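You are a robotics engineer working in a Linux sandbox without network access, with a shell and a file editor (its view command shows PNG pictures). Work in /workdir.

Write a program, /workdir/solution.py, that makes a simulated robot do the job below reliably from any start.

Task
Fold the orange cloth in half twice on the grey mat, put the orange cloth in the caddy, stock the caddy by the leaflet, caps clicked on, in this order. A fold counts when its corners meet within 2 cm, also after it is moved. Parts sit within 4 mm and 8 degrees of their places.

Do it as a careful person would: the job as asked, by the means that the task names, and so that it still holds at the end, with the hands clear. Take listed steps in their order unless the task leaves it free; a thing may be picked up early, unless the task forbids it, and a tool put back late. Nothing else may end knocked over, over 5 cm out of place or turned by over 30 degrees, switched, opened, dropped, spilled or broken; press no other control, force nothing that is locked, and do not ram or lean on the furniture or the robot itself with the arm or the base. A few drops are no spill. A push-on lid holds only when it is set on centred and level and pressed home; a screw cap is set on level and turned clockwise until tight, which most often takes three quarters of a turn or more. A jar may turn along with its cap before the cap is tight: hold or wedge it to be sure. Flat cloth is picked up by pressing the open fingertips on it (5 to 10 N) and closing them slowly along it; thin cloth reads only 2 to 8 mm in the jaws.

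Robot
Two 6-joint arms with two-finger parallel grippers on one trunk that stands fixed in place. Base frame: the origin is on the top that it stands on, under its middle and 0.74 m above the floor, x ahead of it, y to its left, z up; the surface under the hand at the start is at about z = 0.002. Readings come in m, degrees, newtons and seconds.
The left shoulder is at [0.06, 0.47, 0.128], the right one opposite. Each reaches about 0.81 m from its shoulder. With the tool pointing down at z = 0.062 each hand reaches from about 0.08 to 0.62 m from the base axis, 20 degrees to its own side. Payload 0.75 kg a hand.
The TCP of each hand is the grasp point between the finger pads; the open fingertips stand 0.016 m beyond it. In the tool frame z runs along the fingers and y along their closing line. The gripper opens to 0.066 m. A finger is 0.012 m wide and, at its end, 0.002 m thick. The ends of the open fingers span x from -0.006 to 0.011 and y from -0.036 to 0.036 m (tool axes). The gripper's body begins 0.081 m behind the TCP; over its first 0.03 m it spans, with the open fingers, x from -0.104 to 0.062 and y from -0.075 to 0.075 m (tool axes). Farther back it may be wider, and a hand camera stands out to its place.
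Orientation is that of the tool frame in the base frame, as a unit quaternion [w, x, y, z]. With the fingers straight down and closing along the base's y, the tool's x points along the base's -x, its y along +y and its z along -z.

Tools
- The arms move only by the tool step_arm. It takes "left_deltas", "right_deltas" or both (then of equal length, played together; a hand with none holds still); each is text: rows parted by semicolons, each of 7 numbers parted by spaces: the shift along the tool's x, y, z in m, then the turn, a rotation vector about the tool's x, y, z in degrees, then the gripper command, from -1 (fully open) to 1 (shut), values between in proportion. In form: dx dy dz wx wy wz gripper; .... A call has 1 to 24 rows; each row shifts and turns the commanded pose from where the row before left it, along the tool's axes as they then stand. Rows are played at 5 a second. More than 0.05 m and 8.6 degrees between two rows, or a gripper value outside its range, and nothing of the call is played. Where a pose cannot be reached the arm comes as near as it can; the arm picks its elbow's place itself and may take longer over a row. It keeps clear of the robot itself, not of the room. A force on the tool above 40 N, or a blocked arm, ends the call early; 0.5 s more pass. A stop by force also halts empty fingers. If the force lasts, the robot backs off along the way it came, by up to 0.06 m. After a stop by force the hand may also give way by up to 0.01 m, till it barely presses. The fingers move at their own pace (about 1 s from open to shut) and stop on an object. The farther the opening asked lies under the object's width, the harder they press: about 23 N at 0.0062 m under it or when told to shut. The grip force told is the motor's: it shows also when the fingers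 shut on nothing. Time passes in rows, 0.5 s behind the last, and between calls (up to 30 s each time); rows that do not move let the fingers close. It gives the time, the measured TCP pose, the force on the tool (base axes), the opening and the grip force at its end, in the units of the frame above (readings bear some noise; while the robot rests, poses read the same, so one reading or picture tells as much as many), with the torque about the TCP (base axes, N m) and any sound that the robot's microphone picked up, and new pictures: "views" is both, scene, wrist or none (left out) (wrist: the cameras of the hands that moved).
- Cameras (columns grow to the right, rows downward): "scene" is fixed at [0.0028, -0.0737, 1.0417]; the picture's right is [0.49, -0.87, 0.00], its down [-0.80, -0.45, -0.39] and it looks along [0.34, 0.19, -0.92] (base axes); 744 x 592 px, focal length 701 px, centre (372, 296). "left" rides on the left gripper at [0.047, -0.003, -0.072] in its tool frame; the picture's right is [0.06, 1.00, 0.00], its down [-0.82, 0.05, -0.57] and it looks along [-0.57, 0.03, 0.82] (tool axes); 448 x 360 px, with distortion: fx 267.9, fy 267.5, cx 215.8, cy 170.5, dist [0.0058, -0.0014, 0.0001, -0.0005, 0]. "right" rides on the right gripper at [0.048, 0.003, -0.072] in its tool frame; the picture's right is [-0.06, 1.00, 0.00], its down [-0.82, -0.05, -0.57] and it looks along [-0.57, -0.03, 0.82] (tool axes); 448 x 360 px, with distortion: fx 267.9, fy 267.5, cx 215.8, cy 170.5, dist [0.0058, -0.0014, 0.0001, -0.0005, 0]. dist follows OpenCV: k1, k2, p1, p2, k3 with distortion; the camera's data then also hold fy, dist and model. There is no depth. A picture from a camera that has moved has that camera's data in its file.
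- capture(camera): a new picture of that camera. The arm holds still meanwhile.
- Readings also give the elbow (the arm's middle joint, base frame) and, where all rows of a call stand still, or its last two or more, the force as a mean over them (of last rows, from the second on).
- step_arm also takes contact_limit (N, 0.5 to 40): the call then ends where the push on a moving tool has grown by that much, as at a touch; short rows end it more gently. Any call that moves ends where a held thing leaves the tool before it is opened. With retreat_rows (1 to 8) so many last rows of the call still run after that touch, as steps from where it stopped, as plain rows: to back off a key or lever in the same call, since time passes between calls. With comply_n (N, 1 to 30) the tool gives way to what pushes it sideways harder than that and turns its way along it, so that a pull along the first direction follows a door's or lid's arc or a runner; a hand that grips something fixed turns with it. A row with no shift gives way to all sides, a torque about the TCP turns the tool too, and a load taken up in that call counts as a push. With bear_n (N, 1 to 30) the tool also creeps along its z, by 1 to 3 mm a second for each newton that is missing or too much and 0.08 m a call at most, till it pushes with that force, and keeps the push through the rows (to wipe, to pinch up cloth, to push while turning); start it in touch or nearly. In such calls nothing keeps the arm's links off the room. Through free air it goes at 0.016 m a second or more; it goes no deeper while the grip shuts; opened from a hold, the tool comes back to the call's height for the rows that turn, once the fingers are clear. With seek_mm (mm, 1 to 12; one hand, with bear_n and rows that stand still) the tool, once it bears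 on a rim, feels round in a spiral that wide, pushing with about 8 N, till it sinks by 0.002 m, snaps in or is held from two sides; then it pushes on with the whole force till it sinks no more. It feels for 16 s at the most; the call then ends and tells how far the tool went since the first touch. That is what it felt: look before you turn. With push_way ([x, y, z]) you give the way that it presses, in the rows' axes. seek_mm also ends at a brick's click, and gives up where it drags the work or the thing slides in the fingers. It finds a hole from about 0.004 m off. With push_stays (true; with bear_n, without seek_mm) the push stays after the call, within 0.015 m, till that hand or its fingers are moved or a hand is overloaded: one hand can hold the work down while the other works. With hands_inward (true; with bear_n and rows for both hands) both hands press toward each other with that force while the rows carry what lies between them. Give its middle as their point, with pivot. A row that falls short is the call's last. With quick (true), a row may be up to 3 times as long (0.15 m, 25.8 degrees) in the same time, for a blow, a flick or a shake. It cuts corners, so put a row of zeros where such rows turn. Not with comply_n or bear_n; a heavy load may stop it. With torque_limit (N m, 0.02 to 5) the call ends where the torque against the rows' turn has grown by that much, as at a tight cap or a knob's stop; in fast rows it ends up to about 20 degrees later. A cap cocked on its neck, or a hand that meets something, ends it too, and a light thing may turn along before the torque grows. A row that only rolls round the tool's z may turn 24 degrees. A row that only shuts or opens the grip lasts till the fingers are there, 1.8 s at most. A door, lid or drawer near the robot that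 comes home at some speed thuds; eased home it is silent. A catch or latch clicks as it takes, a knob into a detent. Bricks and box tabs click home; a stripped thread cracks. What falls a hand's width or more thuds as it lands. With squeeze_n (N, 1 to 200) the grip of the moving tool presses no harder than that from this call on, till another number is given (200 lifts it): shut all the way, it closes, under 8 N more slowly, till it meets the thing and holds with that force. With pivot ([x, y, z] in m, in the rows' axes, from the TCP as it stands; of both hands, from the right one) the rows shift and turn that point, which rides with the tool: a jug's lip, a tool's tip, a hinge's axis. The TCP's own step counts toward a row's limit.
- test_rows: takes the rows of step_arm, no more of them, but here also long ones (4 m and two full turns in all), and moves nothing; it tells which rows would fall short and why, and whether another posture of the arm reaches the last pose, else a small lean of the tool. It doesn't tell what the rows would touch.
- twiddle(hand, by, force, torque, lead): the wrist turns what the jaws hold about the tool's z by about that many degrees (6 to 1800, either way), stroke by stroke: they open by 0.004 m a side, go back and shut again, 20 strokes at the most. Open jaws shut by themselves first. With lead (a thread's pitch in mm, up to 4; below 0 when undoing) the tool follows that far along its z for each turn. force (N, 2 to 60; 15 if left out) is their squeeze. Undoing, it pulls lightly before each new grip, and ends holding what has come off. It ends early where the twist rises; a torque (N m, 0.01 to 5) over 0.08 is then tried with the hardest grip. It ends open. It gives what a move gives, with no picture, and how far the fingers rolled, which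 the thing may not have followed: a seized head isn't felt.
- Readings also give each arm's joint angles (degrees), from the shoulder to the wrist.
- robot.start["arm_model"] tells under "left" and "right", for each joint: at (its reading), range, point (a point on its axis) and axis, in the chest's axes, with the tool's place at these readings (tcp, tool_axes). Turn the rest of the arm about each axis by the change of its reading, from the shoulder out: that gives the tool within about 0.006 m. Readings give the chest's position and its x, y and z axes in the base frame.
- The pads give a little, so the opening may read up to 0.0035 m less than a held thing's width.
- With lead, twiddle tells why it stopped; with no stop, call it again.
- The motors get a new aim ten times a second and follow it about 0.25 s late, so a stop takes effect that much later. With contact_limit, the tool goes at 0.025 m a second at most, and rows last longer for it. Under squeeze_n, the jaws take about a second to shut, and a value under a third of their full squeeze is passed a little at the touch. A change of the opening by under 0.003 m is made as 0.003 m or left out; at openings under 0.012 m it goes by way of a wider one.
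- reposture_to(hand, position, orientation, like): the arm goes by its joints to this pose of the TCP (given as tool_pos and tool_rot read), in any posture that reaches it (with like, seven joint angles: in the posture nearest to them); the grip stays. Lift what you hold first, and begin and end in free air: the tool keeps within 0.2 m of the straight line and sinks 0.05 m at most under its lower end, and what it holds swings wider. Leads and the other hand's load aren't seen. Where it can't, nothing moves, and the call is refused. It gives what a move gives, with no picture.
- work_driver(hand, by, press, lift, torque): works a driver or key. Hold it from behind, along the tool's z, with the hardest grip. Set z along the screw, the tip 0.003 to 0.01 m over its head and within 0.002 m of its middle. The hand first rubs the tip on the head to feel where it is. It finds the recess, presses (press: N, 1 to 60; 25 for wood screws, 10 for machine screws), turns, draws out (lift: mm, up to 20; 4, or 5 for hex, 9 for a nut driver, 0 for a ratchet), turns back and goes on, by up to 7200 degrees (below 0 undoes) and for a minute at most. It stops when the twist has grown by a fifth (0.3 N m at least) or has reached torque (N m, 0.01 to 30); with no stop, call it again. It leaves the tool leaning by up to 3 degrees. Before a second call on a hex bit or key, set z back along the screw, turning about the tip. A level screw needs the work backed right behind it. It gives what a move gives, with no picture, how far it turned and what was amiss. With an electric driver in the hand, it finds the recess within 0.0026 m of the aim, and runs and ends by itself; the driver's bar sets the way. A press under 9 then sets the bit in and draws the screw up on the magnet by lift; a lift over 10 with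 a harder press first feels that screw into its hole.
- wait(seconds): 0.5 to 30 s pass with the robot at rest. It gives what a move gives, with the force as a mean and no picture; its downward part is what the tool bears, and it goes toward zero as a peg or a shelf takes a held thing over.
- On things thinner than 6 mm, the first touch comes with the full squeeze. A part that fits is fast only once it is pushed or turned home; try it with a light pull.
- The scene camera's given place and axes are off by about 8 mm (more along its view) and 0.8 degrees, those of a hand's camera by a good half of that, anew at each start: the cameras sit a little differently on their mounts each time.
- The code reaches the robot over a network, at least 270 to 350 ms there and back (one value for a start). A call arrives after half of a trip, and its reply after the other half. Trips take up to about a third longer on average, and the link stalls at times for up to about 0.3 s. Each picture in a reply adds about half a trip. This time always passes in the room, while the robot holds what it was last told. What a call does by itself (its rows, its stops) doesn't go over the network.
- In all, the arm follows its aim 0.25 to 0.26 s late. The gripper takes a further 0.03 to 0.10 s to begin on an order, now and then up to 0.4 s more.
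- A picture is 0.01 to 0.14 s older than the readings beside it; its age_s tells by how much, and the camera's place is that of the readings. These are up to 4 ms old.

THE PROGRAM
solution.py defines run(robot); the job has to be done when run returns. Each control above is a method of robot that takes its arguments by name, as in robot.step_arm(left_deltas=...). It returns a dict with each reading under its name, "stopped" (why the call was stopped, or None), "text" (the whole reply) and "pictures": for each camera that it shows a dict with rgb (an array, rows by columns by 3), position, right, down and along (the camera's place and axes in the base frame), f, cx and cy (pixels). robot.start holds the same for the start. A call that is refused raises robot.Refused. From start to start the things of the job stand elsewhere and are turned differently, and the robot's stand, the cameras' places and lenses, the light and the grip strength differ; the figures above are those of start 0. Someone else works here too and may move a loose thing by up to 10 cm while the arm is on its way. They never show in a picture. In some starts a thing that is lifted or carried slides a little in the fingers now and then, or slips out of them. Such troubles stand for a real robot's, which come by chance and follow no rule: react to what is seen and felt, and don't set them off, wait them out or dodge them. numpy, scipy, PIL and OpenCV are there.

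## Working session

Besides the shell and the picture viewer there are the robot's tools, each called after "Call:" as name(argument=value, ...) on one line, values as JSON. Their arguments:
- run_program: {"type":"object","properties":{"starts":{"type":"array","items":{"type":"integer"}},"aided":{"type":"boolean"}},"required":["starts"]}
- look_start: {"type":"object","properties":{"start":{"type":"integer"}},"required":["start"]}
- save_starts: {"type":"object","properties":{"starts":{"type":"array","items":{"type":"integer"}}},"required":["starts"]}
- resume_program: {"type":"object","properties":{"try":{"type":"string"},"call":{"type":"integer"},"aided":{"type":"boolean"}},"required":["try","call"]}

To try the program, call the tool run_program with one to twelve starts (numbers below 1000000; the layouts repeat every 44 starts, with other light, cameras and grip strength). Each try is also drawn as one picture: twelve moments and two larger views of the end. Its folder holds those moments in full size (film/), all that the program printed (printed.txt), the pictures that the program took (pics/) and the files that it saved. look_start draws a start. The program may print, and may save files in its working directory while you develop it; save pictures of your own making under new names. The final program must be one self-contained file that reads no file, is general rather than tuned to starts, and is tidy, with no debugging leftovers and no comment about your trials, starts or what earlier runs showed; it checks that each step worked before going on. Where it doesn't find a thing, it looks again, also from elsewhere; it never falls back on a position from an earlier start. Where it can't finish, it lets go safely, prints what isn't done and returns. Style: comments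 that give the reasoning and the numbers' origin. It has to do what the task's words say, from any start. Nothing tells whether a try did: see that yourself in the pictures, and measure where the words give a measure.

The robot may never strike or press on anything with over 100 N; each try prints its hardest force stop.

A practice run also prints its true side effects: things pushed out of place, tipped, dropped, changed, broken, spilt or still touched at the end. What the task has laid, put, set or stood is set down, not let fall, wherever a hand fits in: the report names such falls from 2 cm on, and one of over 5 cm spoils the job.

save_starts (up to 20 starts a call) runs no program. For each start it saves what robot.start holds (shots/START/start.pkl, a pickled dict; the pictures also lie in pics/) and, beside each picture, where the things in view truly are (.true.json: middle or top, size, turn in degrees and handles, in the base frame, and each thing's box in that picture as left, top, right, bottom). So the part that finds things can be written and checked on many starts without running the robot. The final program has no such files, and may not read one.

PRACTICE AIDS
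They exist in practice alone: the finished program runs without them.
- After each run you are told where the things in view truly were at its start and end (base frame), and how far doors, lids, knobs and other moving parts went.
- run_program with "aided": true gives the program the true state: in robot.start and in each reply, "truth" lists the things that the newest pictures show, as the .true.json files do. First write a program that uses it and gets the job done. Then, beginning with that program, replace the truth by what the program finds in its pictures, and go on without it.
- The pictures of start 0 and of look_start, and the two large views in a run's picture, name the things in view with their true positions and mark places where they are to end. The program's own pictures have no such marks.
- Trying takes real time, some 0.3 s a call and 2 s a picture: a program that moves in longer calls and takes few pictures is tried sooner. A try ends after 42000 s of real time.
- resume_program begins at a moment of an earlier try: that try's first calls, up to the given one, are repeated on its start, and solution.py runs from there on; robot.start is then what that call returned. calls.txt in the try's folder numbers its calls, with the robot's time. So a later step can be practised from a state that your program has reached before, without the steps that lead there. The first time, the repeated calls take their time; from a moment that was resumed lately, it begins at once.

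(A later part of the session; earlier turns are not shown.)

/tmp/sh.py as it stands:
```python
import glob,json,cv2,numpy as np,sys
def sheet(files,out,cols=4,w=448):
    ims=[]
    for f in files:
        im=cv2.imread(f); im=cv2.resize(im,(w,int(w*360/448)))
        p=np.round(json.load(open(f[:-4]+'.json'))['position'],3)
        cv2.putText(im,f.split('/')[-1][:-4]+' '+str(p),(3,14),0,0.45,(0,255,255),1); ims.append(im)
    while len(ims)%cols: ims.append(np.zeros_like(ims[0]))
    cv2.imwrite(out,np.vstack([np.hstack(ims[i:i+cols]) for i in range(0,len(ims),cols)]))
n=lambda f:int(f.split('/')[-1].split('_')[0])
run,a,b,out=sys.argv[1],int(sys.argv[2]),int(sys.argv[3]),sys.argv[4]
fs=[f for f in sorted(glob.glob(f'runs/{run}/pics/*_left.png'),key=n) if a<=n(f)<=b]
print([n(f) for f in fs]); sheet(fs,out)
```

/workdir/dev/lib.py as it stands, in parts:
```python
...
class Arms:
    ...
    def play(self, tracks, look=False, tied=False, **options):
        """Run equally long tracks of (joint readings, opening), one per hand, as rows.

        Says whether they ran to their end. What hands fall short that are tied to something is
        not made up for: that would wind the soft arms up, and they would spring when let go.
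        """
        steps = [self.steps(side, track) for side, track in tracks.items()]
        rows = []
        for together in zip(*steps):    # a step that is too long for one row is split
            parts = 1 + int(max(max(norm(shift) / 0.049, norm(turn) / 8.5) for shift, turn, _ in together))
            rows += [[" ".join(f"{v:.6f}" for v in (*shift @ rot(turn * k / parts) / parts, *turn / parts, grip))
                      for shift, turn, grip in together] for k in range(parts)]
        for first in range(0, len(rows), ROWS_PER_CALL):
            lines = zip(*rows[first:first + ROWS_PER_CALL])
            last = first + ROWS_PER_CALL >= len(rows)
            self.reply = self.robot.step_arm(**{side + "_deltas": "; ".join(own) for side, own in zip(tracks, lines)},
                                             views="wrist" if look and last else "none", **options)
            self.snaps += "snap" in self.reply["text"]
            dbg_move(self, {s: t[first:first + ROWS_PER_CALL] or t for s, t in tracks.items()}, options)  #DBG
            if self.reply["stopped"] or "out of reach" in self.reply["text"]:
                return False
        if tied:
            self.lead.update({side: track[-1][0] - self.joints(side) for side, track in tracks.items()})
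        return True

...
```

View /tmp/s332.png

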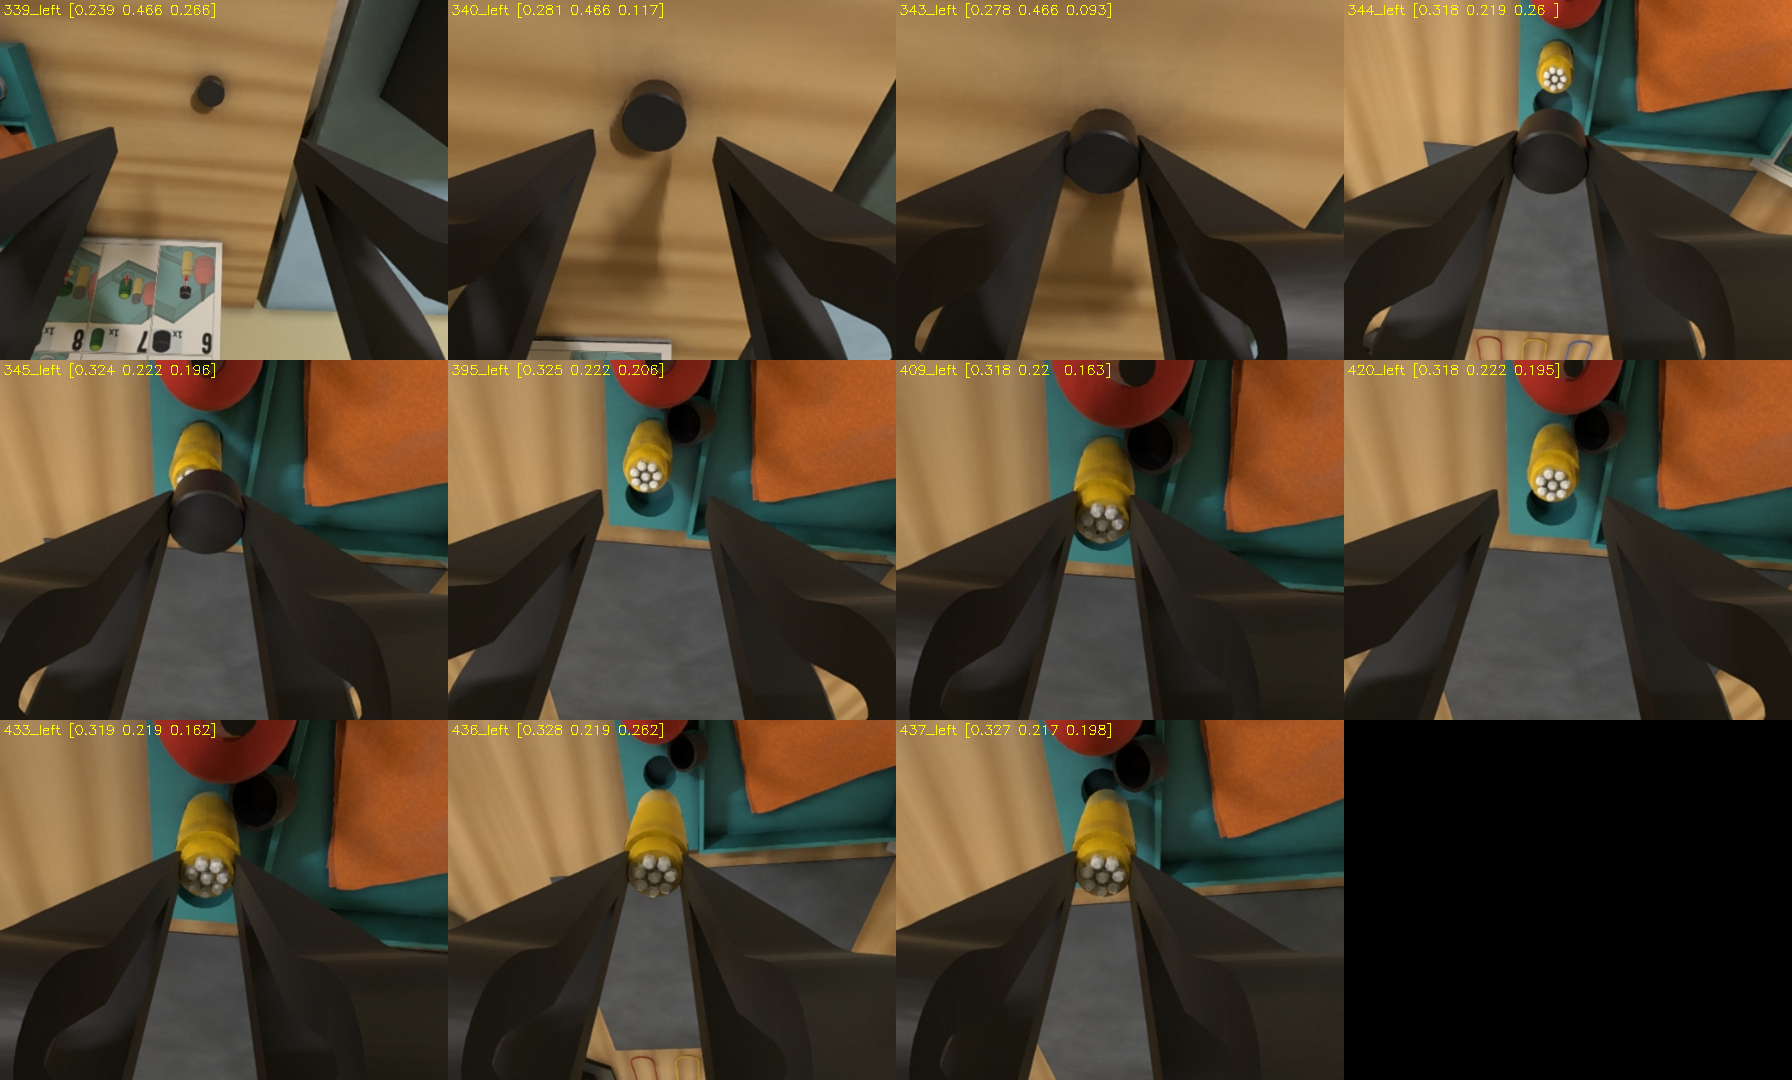

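View /tmp/s329.png

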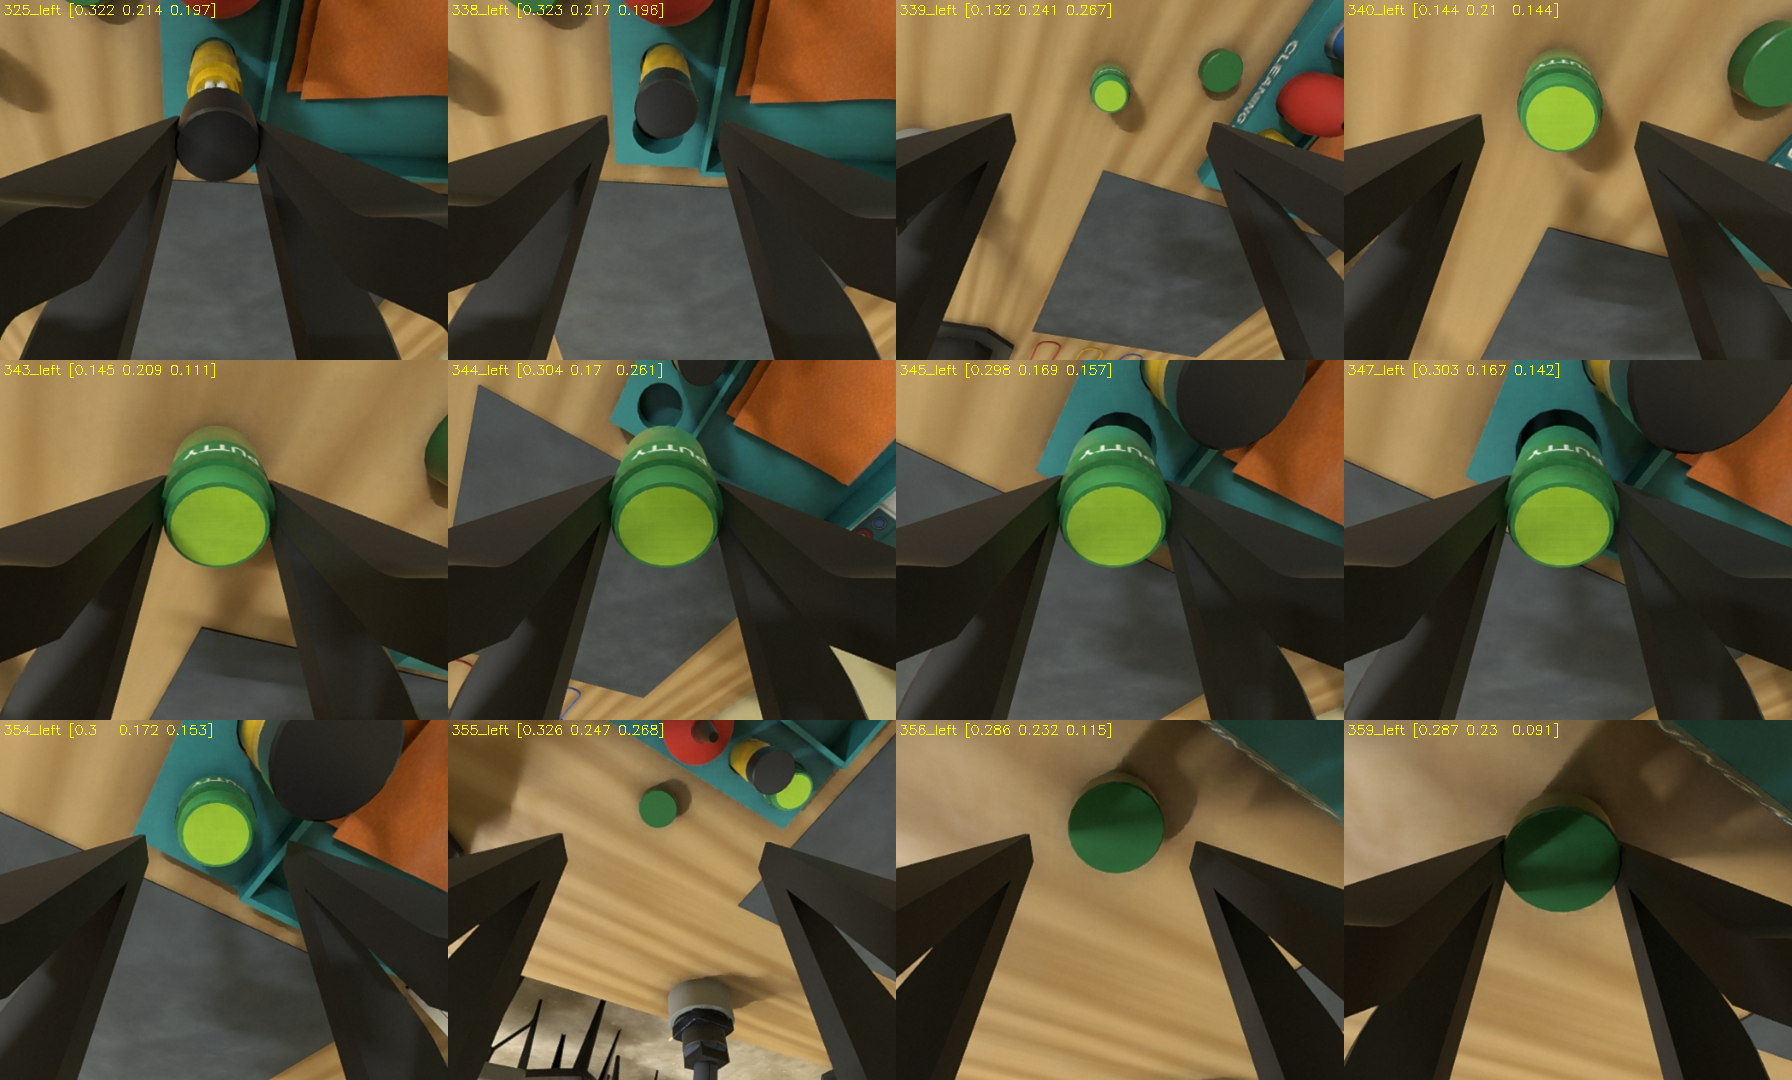

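```bash
cd /workdir && sed -n 80,402p src/h_stock.py; sed -n 488,541p src/h_stock.py; cat src/i_run.py
```

```text
    return outward + min(range(-150, 151, 10), key=cost)


def holds(arms, part):
    # The pads give by up to 0.0035 and the rubber bulb by some more.
    return arms.opening(HAND) > 2 * part.radius - 0.009


class Load:
    """A part in the fingers. own is its pose in the tool frame, with x toward the camera."""

    def __init__(self, arms, name, foot):
        self.arms, self.name, self.part, self.origin = arms, name, PARTS[name], foot
        self.note_grasp(foot)

    def note_grasp(self, foot):
        """Keep where it is and how it looks in the fingers, which have just shut on it."""
        (p, R), view = self.arms.pose(HAND), self.arms.view(HAND)
        self.own = self.grasped = R.T @ (foot - p) * [1, 0, 1], np.diag([1.0, -1.0, -1.0])
        skin = self.part.skin(view, self.pose(view.tool))
        self.skin, self.looks = (skin - view.tool[0]) @ view.tool[1], sample(view.relief(), view.pixels(skin))

    def follow(self, view):
        """Take up how far it has slid down and swung between the pads since the grasp.

        Its edges correlate by 0.5 to 0.95 at the right pose. A change of light alone can favour
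        another pose by 0.05, and can feign a swing of 4 degrees, or more on a short cap.
        """
        def shifted_by(points, slide, swing):
            return PADS + (points + [0, 0, slide] - PADS) @ rot_y(swing).T

        def match(change):
            pixels = view.pixels(view.from_tool(shifted_by(self.skin, *change)))
            return np.corrcoef(self.looks, sample(relief, pixels))[0, 1]

        relief = view.relief()
        swings = (0,) if self.part.is_cap else (*range(-20, -5, 2), 0, *range(6, 21, 2))
        best = max(itertools.product(np.arange(-0.004, 0.025, 0.001), swings), key=match)
        dbg("follow", self.name, "%.0f %d (%.2f, %.2f)" % (best[0] * 1e3, best[1], match(best), match((0, 0))))  #DBG
        if match(best) > max(0.45, match((0, 0)) + 0.15):
            self.own = shifted_by(self.grasped[0], *best), rot_y(best[1]) @ self.grasped[1]

    def check(self):
        if not holds(self.arms, self.part):
            raise Mishap

    def pose(self, tool):
        return tool[0] + tool[1] @ self.own[0], tool[1] @ self.own[1]

    def height_over(self, place):
        return self.pose(self.arms.pose(HAND))[0][2] - place[2]

    def mend(self, tool, foot):
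        """Take up where the foot was seen. The grasp explains 2 mm; for more it has swung on the pads."""
        own = (foot - tool[0]) @ tool[1]
        off = (own - self.grasped[0])[0]
        swing = off - np.clip(off, -0.002, 0.002)
        self.own = own, rot_y(np.degrees(swing / (own - PADS)[2])) @ self.grasped[1]

    def tool_for(self, foot, yaw):
        """The tool pose that has the part upright with its foot here."""
        R = tool_rot(yaw)
        R = rot(np.degrees(np.cross(R @ self.own[1][:, 2], UP))) @ R
        return foot - R @ self.own[0], R


def descend(arms, pose, heights):
    """Down to the pose by stages. Each mends the last one's miss without turning a joint back."""
    return all(arms.move(HAND, (pose[0] + UP * h, pose[1]), step=0.012, rest=1) for h in heights)


def confirm(room, name, view):
    """The foot of a part as this view has it, if it stands about where it is expected, or None."""
    part, free, expected = PARTS[name], [unhidden(view, room, name)], room.parts()[name]
    pose = part.fit([view], upright(expected), STANDING, free)
    dbg("see", name, ((pose[0] - expected) * 1e3).round(1), np.round(part.likeness([view], pose, free)[0], 2)); dbg_part(view, [(name, pose)], "over " + name)  #DBG
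    if part.likeness([view], pose, free)[0] > 0.4:
        return at_height(pose[0], expected[2])
    room.misses.append((name, expected))
    return None


def pick_up(arms, room, name, wary):
    """Take hold of a standing part from above. Gives its Load, or None if it has to be sought."""
    part = PARTS[name]
    opening = min(2 * part.radius + 0.018, FULL_OPENING)

    def over(height, back=0.0):
        return tip_pose(room.feet[name] - toward(yaw) * back + UP * height, (yaw, 0, 0))

    # Things get moved, so it and the tall parts round it are looked at before the hand goes down.
    yaw = best_yaw(room, room.feet[name] + UP * part.grip, opening, (name,))
    arms.jaws[HAND] = FULL_OPENING
    view, = left_views(arms, room, [over(0.18, 0.04)])
    for other in ("blower", "tube", "pot", "bottle"):
        found = find_part(room, other, [view]) if wary and other in room.feet else None
        if found is not None and norm(found - room.feet[other]) > 0.015 and norm(found - room.feet[name]) < 0.16:
            return None
    found = confirm(room, name, view)
    if found is None:
        return None
    room.feet[name], arms.jaws[HAND] = found, opening
    if not arms.move(HAND, drawn_in(HAND, over(0.15)), over(part.height + 0.012), look=True):
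        return None
    found = confirm(room, name, arms.view(HAND))
    if found is None:
        return None
    room.feet[name] = found
    if not descend(arms, over(part.grip), (0.008, 0)):
        if "robot's body" in arms.reply["text"]:    # only a leaning hand fits in there
            arms.move(HAND, over(part.height + 0.012))
            stand_up(arms, room, name, upright(room.feet.pop(name)))
        return None
    arms.set_jaws({HAND: 0}, look=True, squeeze_n=part.squeeze)
    load = Load(arms, name, found)
    dbg("grip", name, arms.opening(HAND), arms.reply["left_grasp_force"], (load.own[0] * 1e3).round(1)); dbg_held(arms, load)  #DBG
    if not holds(arms, part):
        arms.set_jaws({HAND: opening})
        room.misses.append((name, found))
        return None
    del room.feet[name]
    return load


def arc_middle(view, centre, radius, image):
    """The middle of a level circle, from the falling edge along its side toward the camera, or None."""
    outward = np.array([toward(heading(view.at - centre) + a) for a in range(-64, 65, 8)])
    for span in (7, 4, 3):
        points = centre + radius * outward
        i, found, _ = view.find_edges(points, np.cross(UP, outward), outward, image, span, 0.25)
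        if len(i) < 11:
            return None
        beyond = norm(view.on_plane(found, centre[2]) - centre) - radius
        fit = least_squares(lambda shift: outward[i, :2] @ shift - beyond, [0, 0], loss="cauchy", f_scale=3e-4)
        centre = centre + [*fit.x, 0]
    return centre


def take_aim(arms, room, load, own, rim, skip, turn):
    """Bring a part over its place. Gives that place as the arm has to aim at it and the hand's yaw."""
    world, part = room.world, load.part
    for more in (0, -70, 70):       # from one side the load may hide too many of the caddy's edges
        tip = world.point("caddy", own) + UP * (part.grip + 0.008)
        yaw = best_yaw(room, tip, 2 * part.radius + 0.01, skip, turn + more)
        p, R = load.tool_for(world.point("caddy", own), yaw)
        view, = left_views(arms, room, [(at_height(p, SAFE_Z), R)], load)
        load.check()
        if caddy_in_place(world, [view]):
            break
        seek_caddy(arms, room, load)
    else:
        raise Trouble("the caddy does not stay in its place")
    p, R = load.tool_for(world.point("caddy", own), yaw)
    arms.move(HAND, drawn_in(HAND, (at_height(p, SAFE_Z), R)), (p + UP * (rim + 0.018), R), look=True)
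    load.check()
    view = left_view(arms, room, load)
    caddy_in_place(world, [view], CLOSE)
    return view.for_arm(world.point("caddy", own)), yaw


def feel_about(arms, load, aim, yaw, count, pitch):
    """Tool poses for so many tries round the aim, each with the part lifted clear over it first.

    The play of a fit is finer than the arm's aim. The tries follow a sunflower's spiral.
    """
    for k in range(count):
        p, R = load.tool_for(aim + pitch * np.sqrt(k) * toward(137.5 * k), yaw)
        height = load.height_over(aim)
        if k:
            arms.push(HAND, shifted(arms, HAND, UP * 0.005), rows=2)
        arms.move(HAND, (p + UP * (height + (0.003 if k else -0.002)), R), rest=1)
        load.check()
        yield p, R


def sink(arms, load, aim, pose, heights):
    """Lower a part by stages for as long as it follows, so that it meets a rim with a few N only."""
    for height in heights:
        way = load.height_over(aim) - height
        if way > 0.002:
            arms.push(HAND, (pose[0] + UP * height, pose[1]), rows=2 + int(way / 0.006))
            dbg_at(arms, load, aim)  #DBG
        if load.height_over(aim) > height + 0.0025:
            return False
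    return True


def set_in(arms, room, load, socket, aim, yaw, pitch):
    """One try at lowering a part into its socket, which leaves it half a mm of play all round."""
    # Held a little away from the camera, the foot leaves a dark gap to the socket's rim that shows where both are.
    for back in (0.002, 0.005):
        p, R = load.tool_for(aim + toward(yaw) * back, yaw)
        arms.move(HAND, (p + UP * (SOCKET_DEPTH + 0.012), R), (p + UP * (SOCKET_DEPTH + 0.006), R), step=0.006, look=True)
        load.check()
        view = arms.view(HAND)
        mouth, foot = room.world.point("caddy", SOCKETS[socket]), load.pose(view.tool)[0]
        level = np.exp(view.light)
        level /= np.median(level[view.teal()])
        seen = arc_middle(view, mouth, SOCKET_RADII[socket], -level), arc_middle(view, foot, load.part.profile[0, 1], level)
        dbg("gap", [None if a is None else ((a - b) @ R * 1e3)[:2].round(1).tolist() for a, b in zip(seen, (mouth, foot))]); dbg_held(arms, load, SOCKETS[socket])  #DBG
        if all(middle is not None for middle in seen):
            aim = view.for_arm(seen[0] - UP * SOCKET_DEPTH)
            load.mend(view.tool, seen[1])
            break
    for p, R in feel_about(arms, load, aim, yaw, 5, pitch):
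        if sink(arms, load, aim, (p, R), SOCKET_DEPTH - np.array([0.003, 0.007])):
            arms.push(HAND, (p, R), 3)
            dbg_at(arms, load, aim, 3)  #DBG
            # A part that has slid down between the fingers meets the floor that much sooner.
            if load.height_over(aim) < 0.008:
                return True
    return False


def release(arms, part):
    """Open the jaws round a part that sits in the caddy, and rise clear of it."""
    arms.push(HAND, arms.pose(HAND), rows=2)
    clear = shifted(arms, HAND, UP * (part.height - part.grip + 0.02))
    if part.is_cap and holds(arms, part):
        # A cap's top edge can cling to a pad and be lifted with it. Sliding down strips it off.
        arms.set_jaws({HAND: 2 * part.radius + 0.004}, rows=2)
        arms.move(HAND, shifted(arms, HAND, -UP * 0.007), step=0.004)
    arms.set_jaws({HAND: 2 * part.radius + 0.012}, rows=2)
    arms.move(HAND, clear, step=0.01, look=True)


def press_top(arms, load, aim, yaw):
    """Let go of a cap that sits on its neck and press on its top. If it doesn't snap, take hold of it again."""
    def over(height):
        return tip_pose(aim + UP * height, (yaw, 0, 0))

    part, snaps, loose = load.part, arms.snaps, 2 * load.part.radius + 0.012
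    release(arms, part)
    arms.move(HAND, over(part.height + 0.012), step=0.008, rest=1)
    arms.set_jaws({HAND: part.radius}, rows=3)
    arms.push(HAND, over(part.height), 4)
    height = arms.tip(HAND)[2] - aim[2]
    for force in (12, 19, 25, 30, 34):
        if arms.snaps == snaps:
            arms.push(HAND, over(height), force, 2)
            dbg("top", force, ((arms.tip(HAND) - aim) * 1e3 - UP * part.height * 1e3).round(1), arms.reply["left_contact_force"][2], arms.snaps)  #DBG
    arms.push(HAND, over(height + 0.006), rows=3)
    if arms.snaps == snaps:
        arms.set_jaws({HAND: loose}, rows=2)
        descend(arms, over(height - part.height + part.grip), (0.008, 0))
        arms.set_jaws({HAND: 0}, look=True)
        load.note_grasp(aim + UP * (height - part.height))


def press_on(arms, load, aim, yaw, rim, pitch):
    """One try at pressing a cap home, which is heard as a snap."""
    descend(arms, load.tool_for(aim, yaw), (rim + 0.009, rim + 0.003))
    snaps = arms.snaps
    for k, (p, R) in enumerate(feel_about(arms, load, aim, yaw, 10, pitch)):
        # Half a mm off, a cap stops on the neck's bead, 4 to 9 mm high; much force there would twist it.
        # One that has slid in the fingers only seems to stop there, so a fair push is tried now and then.
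        if sink(arms, load, aim, (p, R), (max(rim - 0.005, 0.004), 0.004, 0)) or k % 3 == 2:
            for force in (8, 13, 18):
                if force > SOFT[0]: break  #DBG
                short = load.height_over(aim)
                if arms.snaps == snaps and short > -0.002:
                    arms.push(HAND, (p + UP * short, R), force, 2)
                    dbg_at(arms, load, aim, force)  #DBG
            # The fingers slide down a cap at about 17 N, and a stiff one takes 25.
            if arms.snaps == snaps and (load.height_over(aim) < 0.003 or k == 8):
                press_top(arms, load, aim, yaw)
        if arms.snaps > snaps:
            return True
    return False


def is_seated(room, name, views):
    """Whether a stocked part shows in its place: by its marks or, as shine can pale those, by its outline."""
    part, free = PARTS[name], [view.free for view in views]
    pose = part.fit(views, upright(room.parts()[name]), STANDING, free, spans=(8, 5, 3, 3))
    dbg("seated", name, round(part.likeness(views, pose, free, 1)[1], 2), round(part.sharpness(views, pose, free), 2))  #DBG
    return part.likeness(views, pose, free, 1)[1] > 0.4 or part.sharpness(views, pose, free) > 0.18


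def put_in(arms, room, load, socket, under, seat):
    """Set a part in its socket or press a cap on. Says whether it got home."""
    part = load.part
    own = SOCKETS[socket] + UP * (seat - SOCKET_DEPTH)
    rim = PARTS[under].height - seat if under else SOCKET_DEPTH
    for pitch, turn in ((0.0007, 0), (0.001, -50)):     # another posture has other errors
        aim, yaw = take_aim(arms, room, load, own, rim, (under,), turn)
        if under:
            home = press_on(arms, load, aim, yaw, rim, pitch)
        else:
            home = set_in(arms, room, load, socket, aim, yaw, pitch)
        if home:
            break
        arms.push(HAND, arms.pose(HAND), rows=2)
        arms.move(HAND, shifted(arms, HAND, UP * (part.height - part.grip + 0.02)), step=0.012)
    else:
        return False
    release(arms, part)
    room.stocked[load.name] = own
    if not (is_seated(room, load.name, [arms.view(HAND)])
            or is_seated(room, load.name, look_closely(arms, room, at_height(aim, 0.02), 0))):
        del room.stocked[load.name]
        raise Mishap
    return True


def put_back(arms, room, load):
    """Stand a part where it came from. A new grasp mends whatever it did in the fingers."""
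    part = load.part
    opening = min(2 * part.radius + 0.018, FULL_OPENING)
    p, R = load.tool_for(load.origin, best_yaw(room, load.origin + UP * part.grip, opening, ()))
    travel(arms, {HAND: (p + UP * 0.015, R)})
    sink(arms, load, load.origin, (p, R), (0.008, 0.003, -0.002))
    arms.set_jaws({HAND: opening}, rows=4)
    room.feet[load.name] = load.origin
    arms.move(HAND, shifted(arms, HAND, UP * (part.height - part.grip + 0.02)), step=0.012)


# The hand can't lie flat on the table, so it turns a part by leaning from one side to the other. At these
# leans its camera and its housing stay 0.01 over the top; by the last 4 degrees a part rights itself.
TURN_LEANS = (48, -38)
HINGE = np.array([0.002, 0.0, 0.009])     # the point between the pads that it leans about




def look_closely(arms, room, place, turn):
    """Views from up to four sides, with the fingertips over all that is tall."""
    arms.jaws[HAND] = FULL_OPENING
    poses = check_poses(HAND, place + UP * 0.015, turn + np.array([-135, -45, 45, 135]), (-10,) * 4, 0.18)
    return left_views(arms, room, poses or check_poses(HAND, place, (-20, 20), (15, 15), 0.18))


def recover(arms, room, name, views, near, turn):
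    """Find a part that may have fallen near this place, and leave it standing on its foot."""
    part = PARTS[name]
    room.feet.pop(name, None)
    pose = find_fallen(room, name, views, near)[1]
    place = pose and at_height(pose[0] + pose[1][:, 2] * part.middle, 0)
    for _ in range(3 if pose else 0):      # which end of a lying cap is open shows only once it stands
        score, pose = find_fallen(room, name, look_closely(arms, room, place, turn), place, [place])
        dbg("fallen", name, place, round(score, 2), pose and pose[1][:, 2], dbg_truth(SH[name]))  #DBG
        if score < 0.15 * room.trust(name, place):
            break
        if pose[1][2, 2] > 0.7:
            room.feet[name] = at_height(pose[0], 0)
            return
        place, views = stand_up(arms, room, name, pose), []
    note_parts(room, views, [name])


def stock(arms, room, name, place):
    dbg_tag(name); dbg_save("pre" + name.replace(" ", ""), arms, feet=room.feet, stocked=room.stocked)  #DBG
    near, may_have_fallen = room.world.point("caddy", SOCKETS[0]), False
    for attempt in range(6):
        load = None
        try:
            if attempt or name not in room.feet:
                views = look_round(arms, room)
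            if may_have_fallen or attempt > 1:
                recover(arms, room, name, views, at_height(near, 0), 30 * (attempt % 3 - 1))
            if name not in room.feet:
                continue
            load = pick_up(arms, room, name, wary=attempt < 3)
            if load and put_in(arms, room, load, *place):
                dbg_result(arms, room, name)  #DBG
                return
            if load:
                put_back(arms, room, load)
        except Mishap:
            pass
        except Exception:
            if load:
                put_back(arms, room, load)
            raise
        near, may_have_fallen = arms.tip(HAND), bool(load)
        dbg_lost(arms, name, load)  #DBG
    raise Trouble(f"the {name} is not in its place")
# ---------------------------------------------------------------------------------------------
# The job
# ---------------------------------------------------------------------------------------------

def withdraw(arms):
    """Open both hands, which hold nothing aloft, and take them clear."""
    arms.set_jaws({side: max(0.026, min(arms.opening(side) + 0.012, FULL_OPENING)) for side in SHOULDER}, rows=2)
    travel(arms, PARKED)


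def run(robot):
    arms = Arms(robot, World())
    room, to_do = Room(arms.world), ["cloth", *(step[0] for step in LEAFLET)]
    try:
        find_loose(arms, room, [view for view in survey(arms) if view.side == HAND][:len(SURVEY)])
        dbg_save("survey", arms)  #DBG
        fold_and_stow(arms, room)
        to_do.remove("cloth")
        look_round(arms, room)
        for name, *place in LEAFLET:
            stock(arms, room, name, place)
            to_do.remove(name)
    except Exception as reason:     # whatever it is, the hands still have to let go and get clear
        dbg(traceback.format_exc())  #DBG
        print(f"Not done: {', '.join(to_do)} ({reason}).")
    withdraw(arms)
```

```bash
cd /workdir && awk '$1>=300 && $1<=400' runs/191_start332/calls.txt | tr '\n' ';' | sed 's/step_arm//g'; echo; python /tmp/sh.py 191_start329 250 300 /tmp/s329.png
```

```text
300 748.9 s ;301 750.1 s ;302 751.7 s ;303 753.1 s ;304 754.3 s ;305 756.0 s ;306 757.4 s ;307 758.6 s ;308 760.2 s ;309 761.6 s ;310 763.0 s ;311 764.4 s ;312 765.8 s ;313 767.2 s ;314 768.4 s ;315 769.8 s ;316 771.2 s ;317 772.6 s ;318 773.8 s ;319 775.2 s ;320 776.6 s ;321 777.8 s ;322 779.2 s ;323 780.6 s ;324 782.1 s ;325 783.5 s ;326 784.9 s ;327 786.3 s ;328 787.5 s ;329 789.2 s ;330 790.6 s ;331 792.1 s ;332 793.3 s ;333 794.6 s ;334 796.0 s ;335 797.5 s ;336 798.7 s ;337 800.1 s ;338 801.5 s ;339 802.9 s ;340 804.3 s ;341 805.7 s ;342 807.2 s ;343 808.9 s ;344 810.1 s ;345 811.5 s ;346 813.3 s ;347 815.1 s ;348 817.0 s ;349 818.9 s ;350 820.3 s ;351 821.6 s ;352 823.0 s ;353 824.5 s ;354 825.9 s ;355 827.5 s ;356 828.9 s ;357 830.4 s ;358 831.6 s ;359 832.8 s ;360 834.4 s ;361 835.6 s ;362 837.0 s ;363 838.4 s ;364 839.8 s ;365 841.2 s ;366 842.6 s ;367 844.0 s ;368 845.2 s ;369 846.4 s ;370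 848.2 s ;371 849.6 s ;372 851.6 s ;373 853.4 s ;374 854.8 s ;375 856.2 s ;376 857.6 s ;377 859.0 s ;378 860.5 s ;379 862.1 s ;380 863.5 s ;381 864.7 s ;382 865.9 s ;383 867.3 s ;384 868.9 s ;385 870.3 s ;386 872.6 s ;387 874.6 s ;388 876.2 s ;389 877.4 s ;390 878.6 s ;391 880.3 s ;392 881.7 s ;393 882.9 s ;394 884.5 s ;395 885.9 s ;396 887.1 s ;397 888.7 s ;398 890.1 s ;399 891.6 s ;400 893.0 s ;
[250, 251, 252, 260, 261, 262, 265, 266, 267, 284, 285, 286, 289, 291, 292, 293, 300]
```

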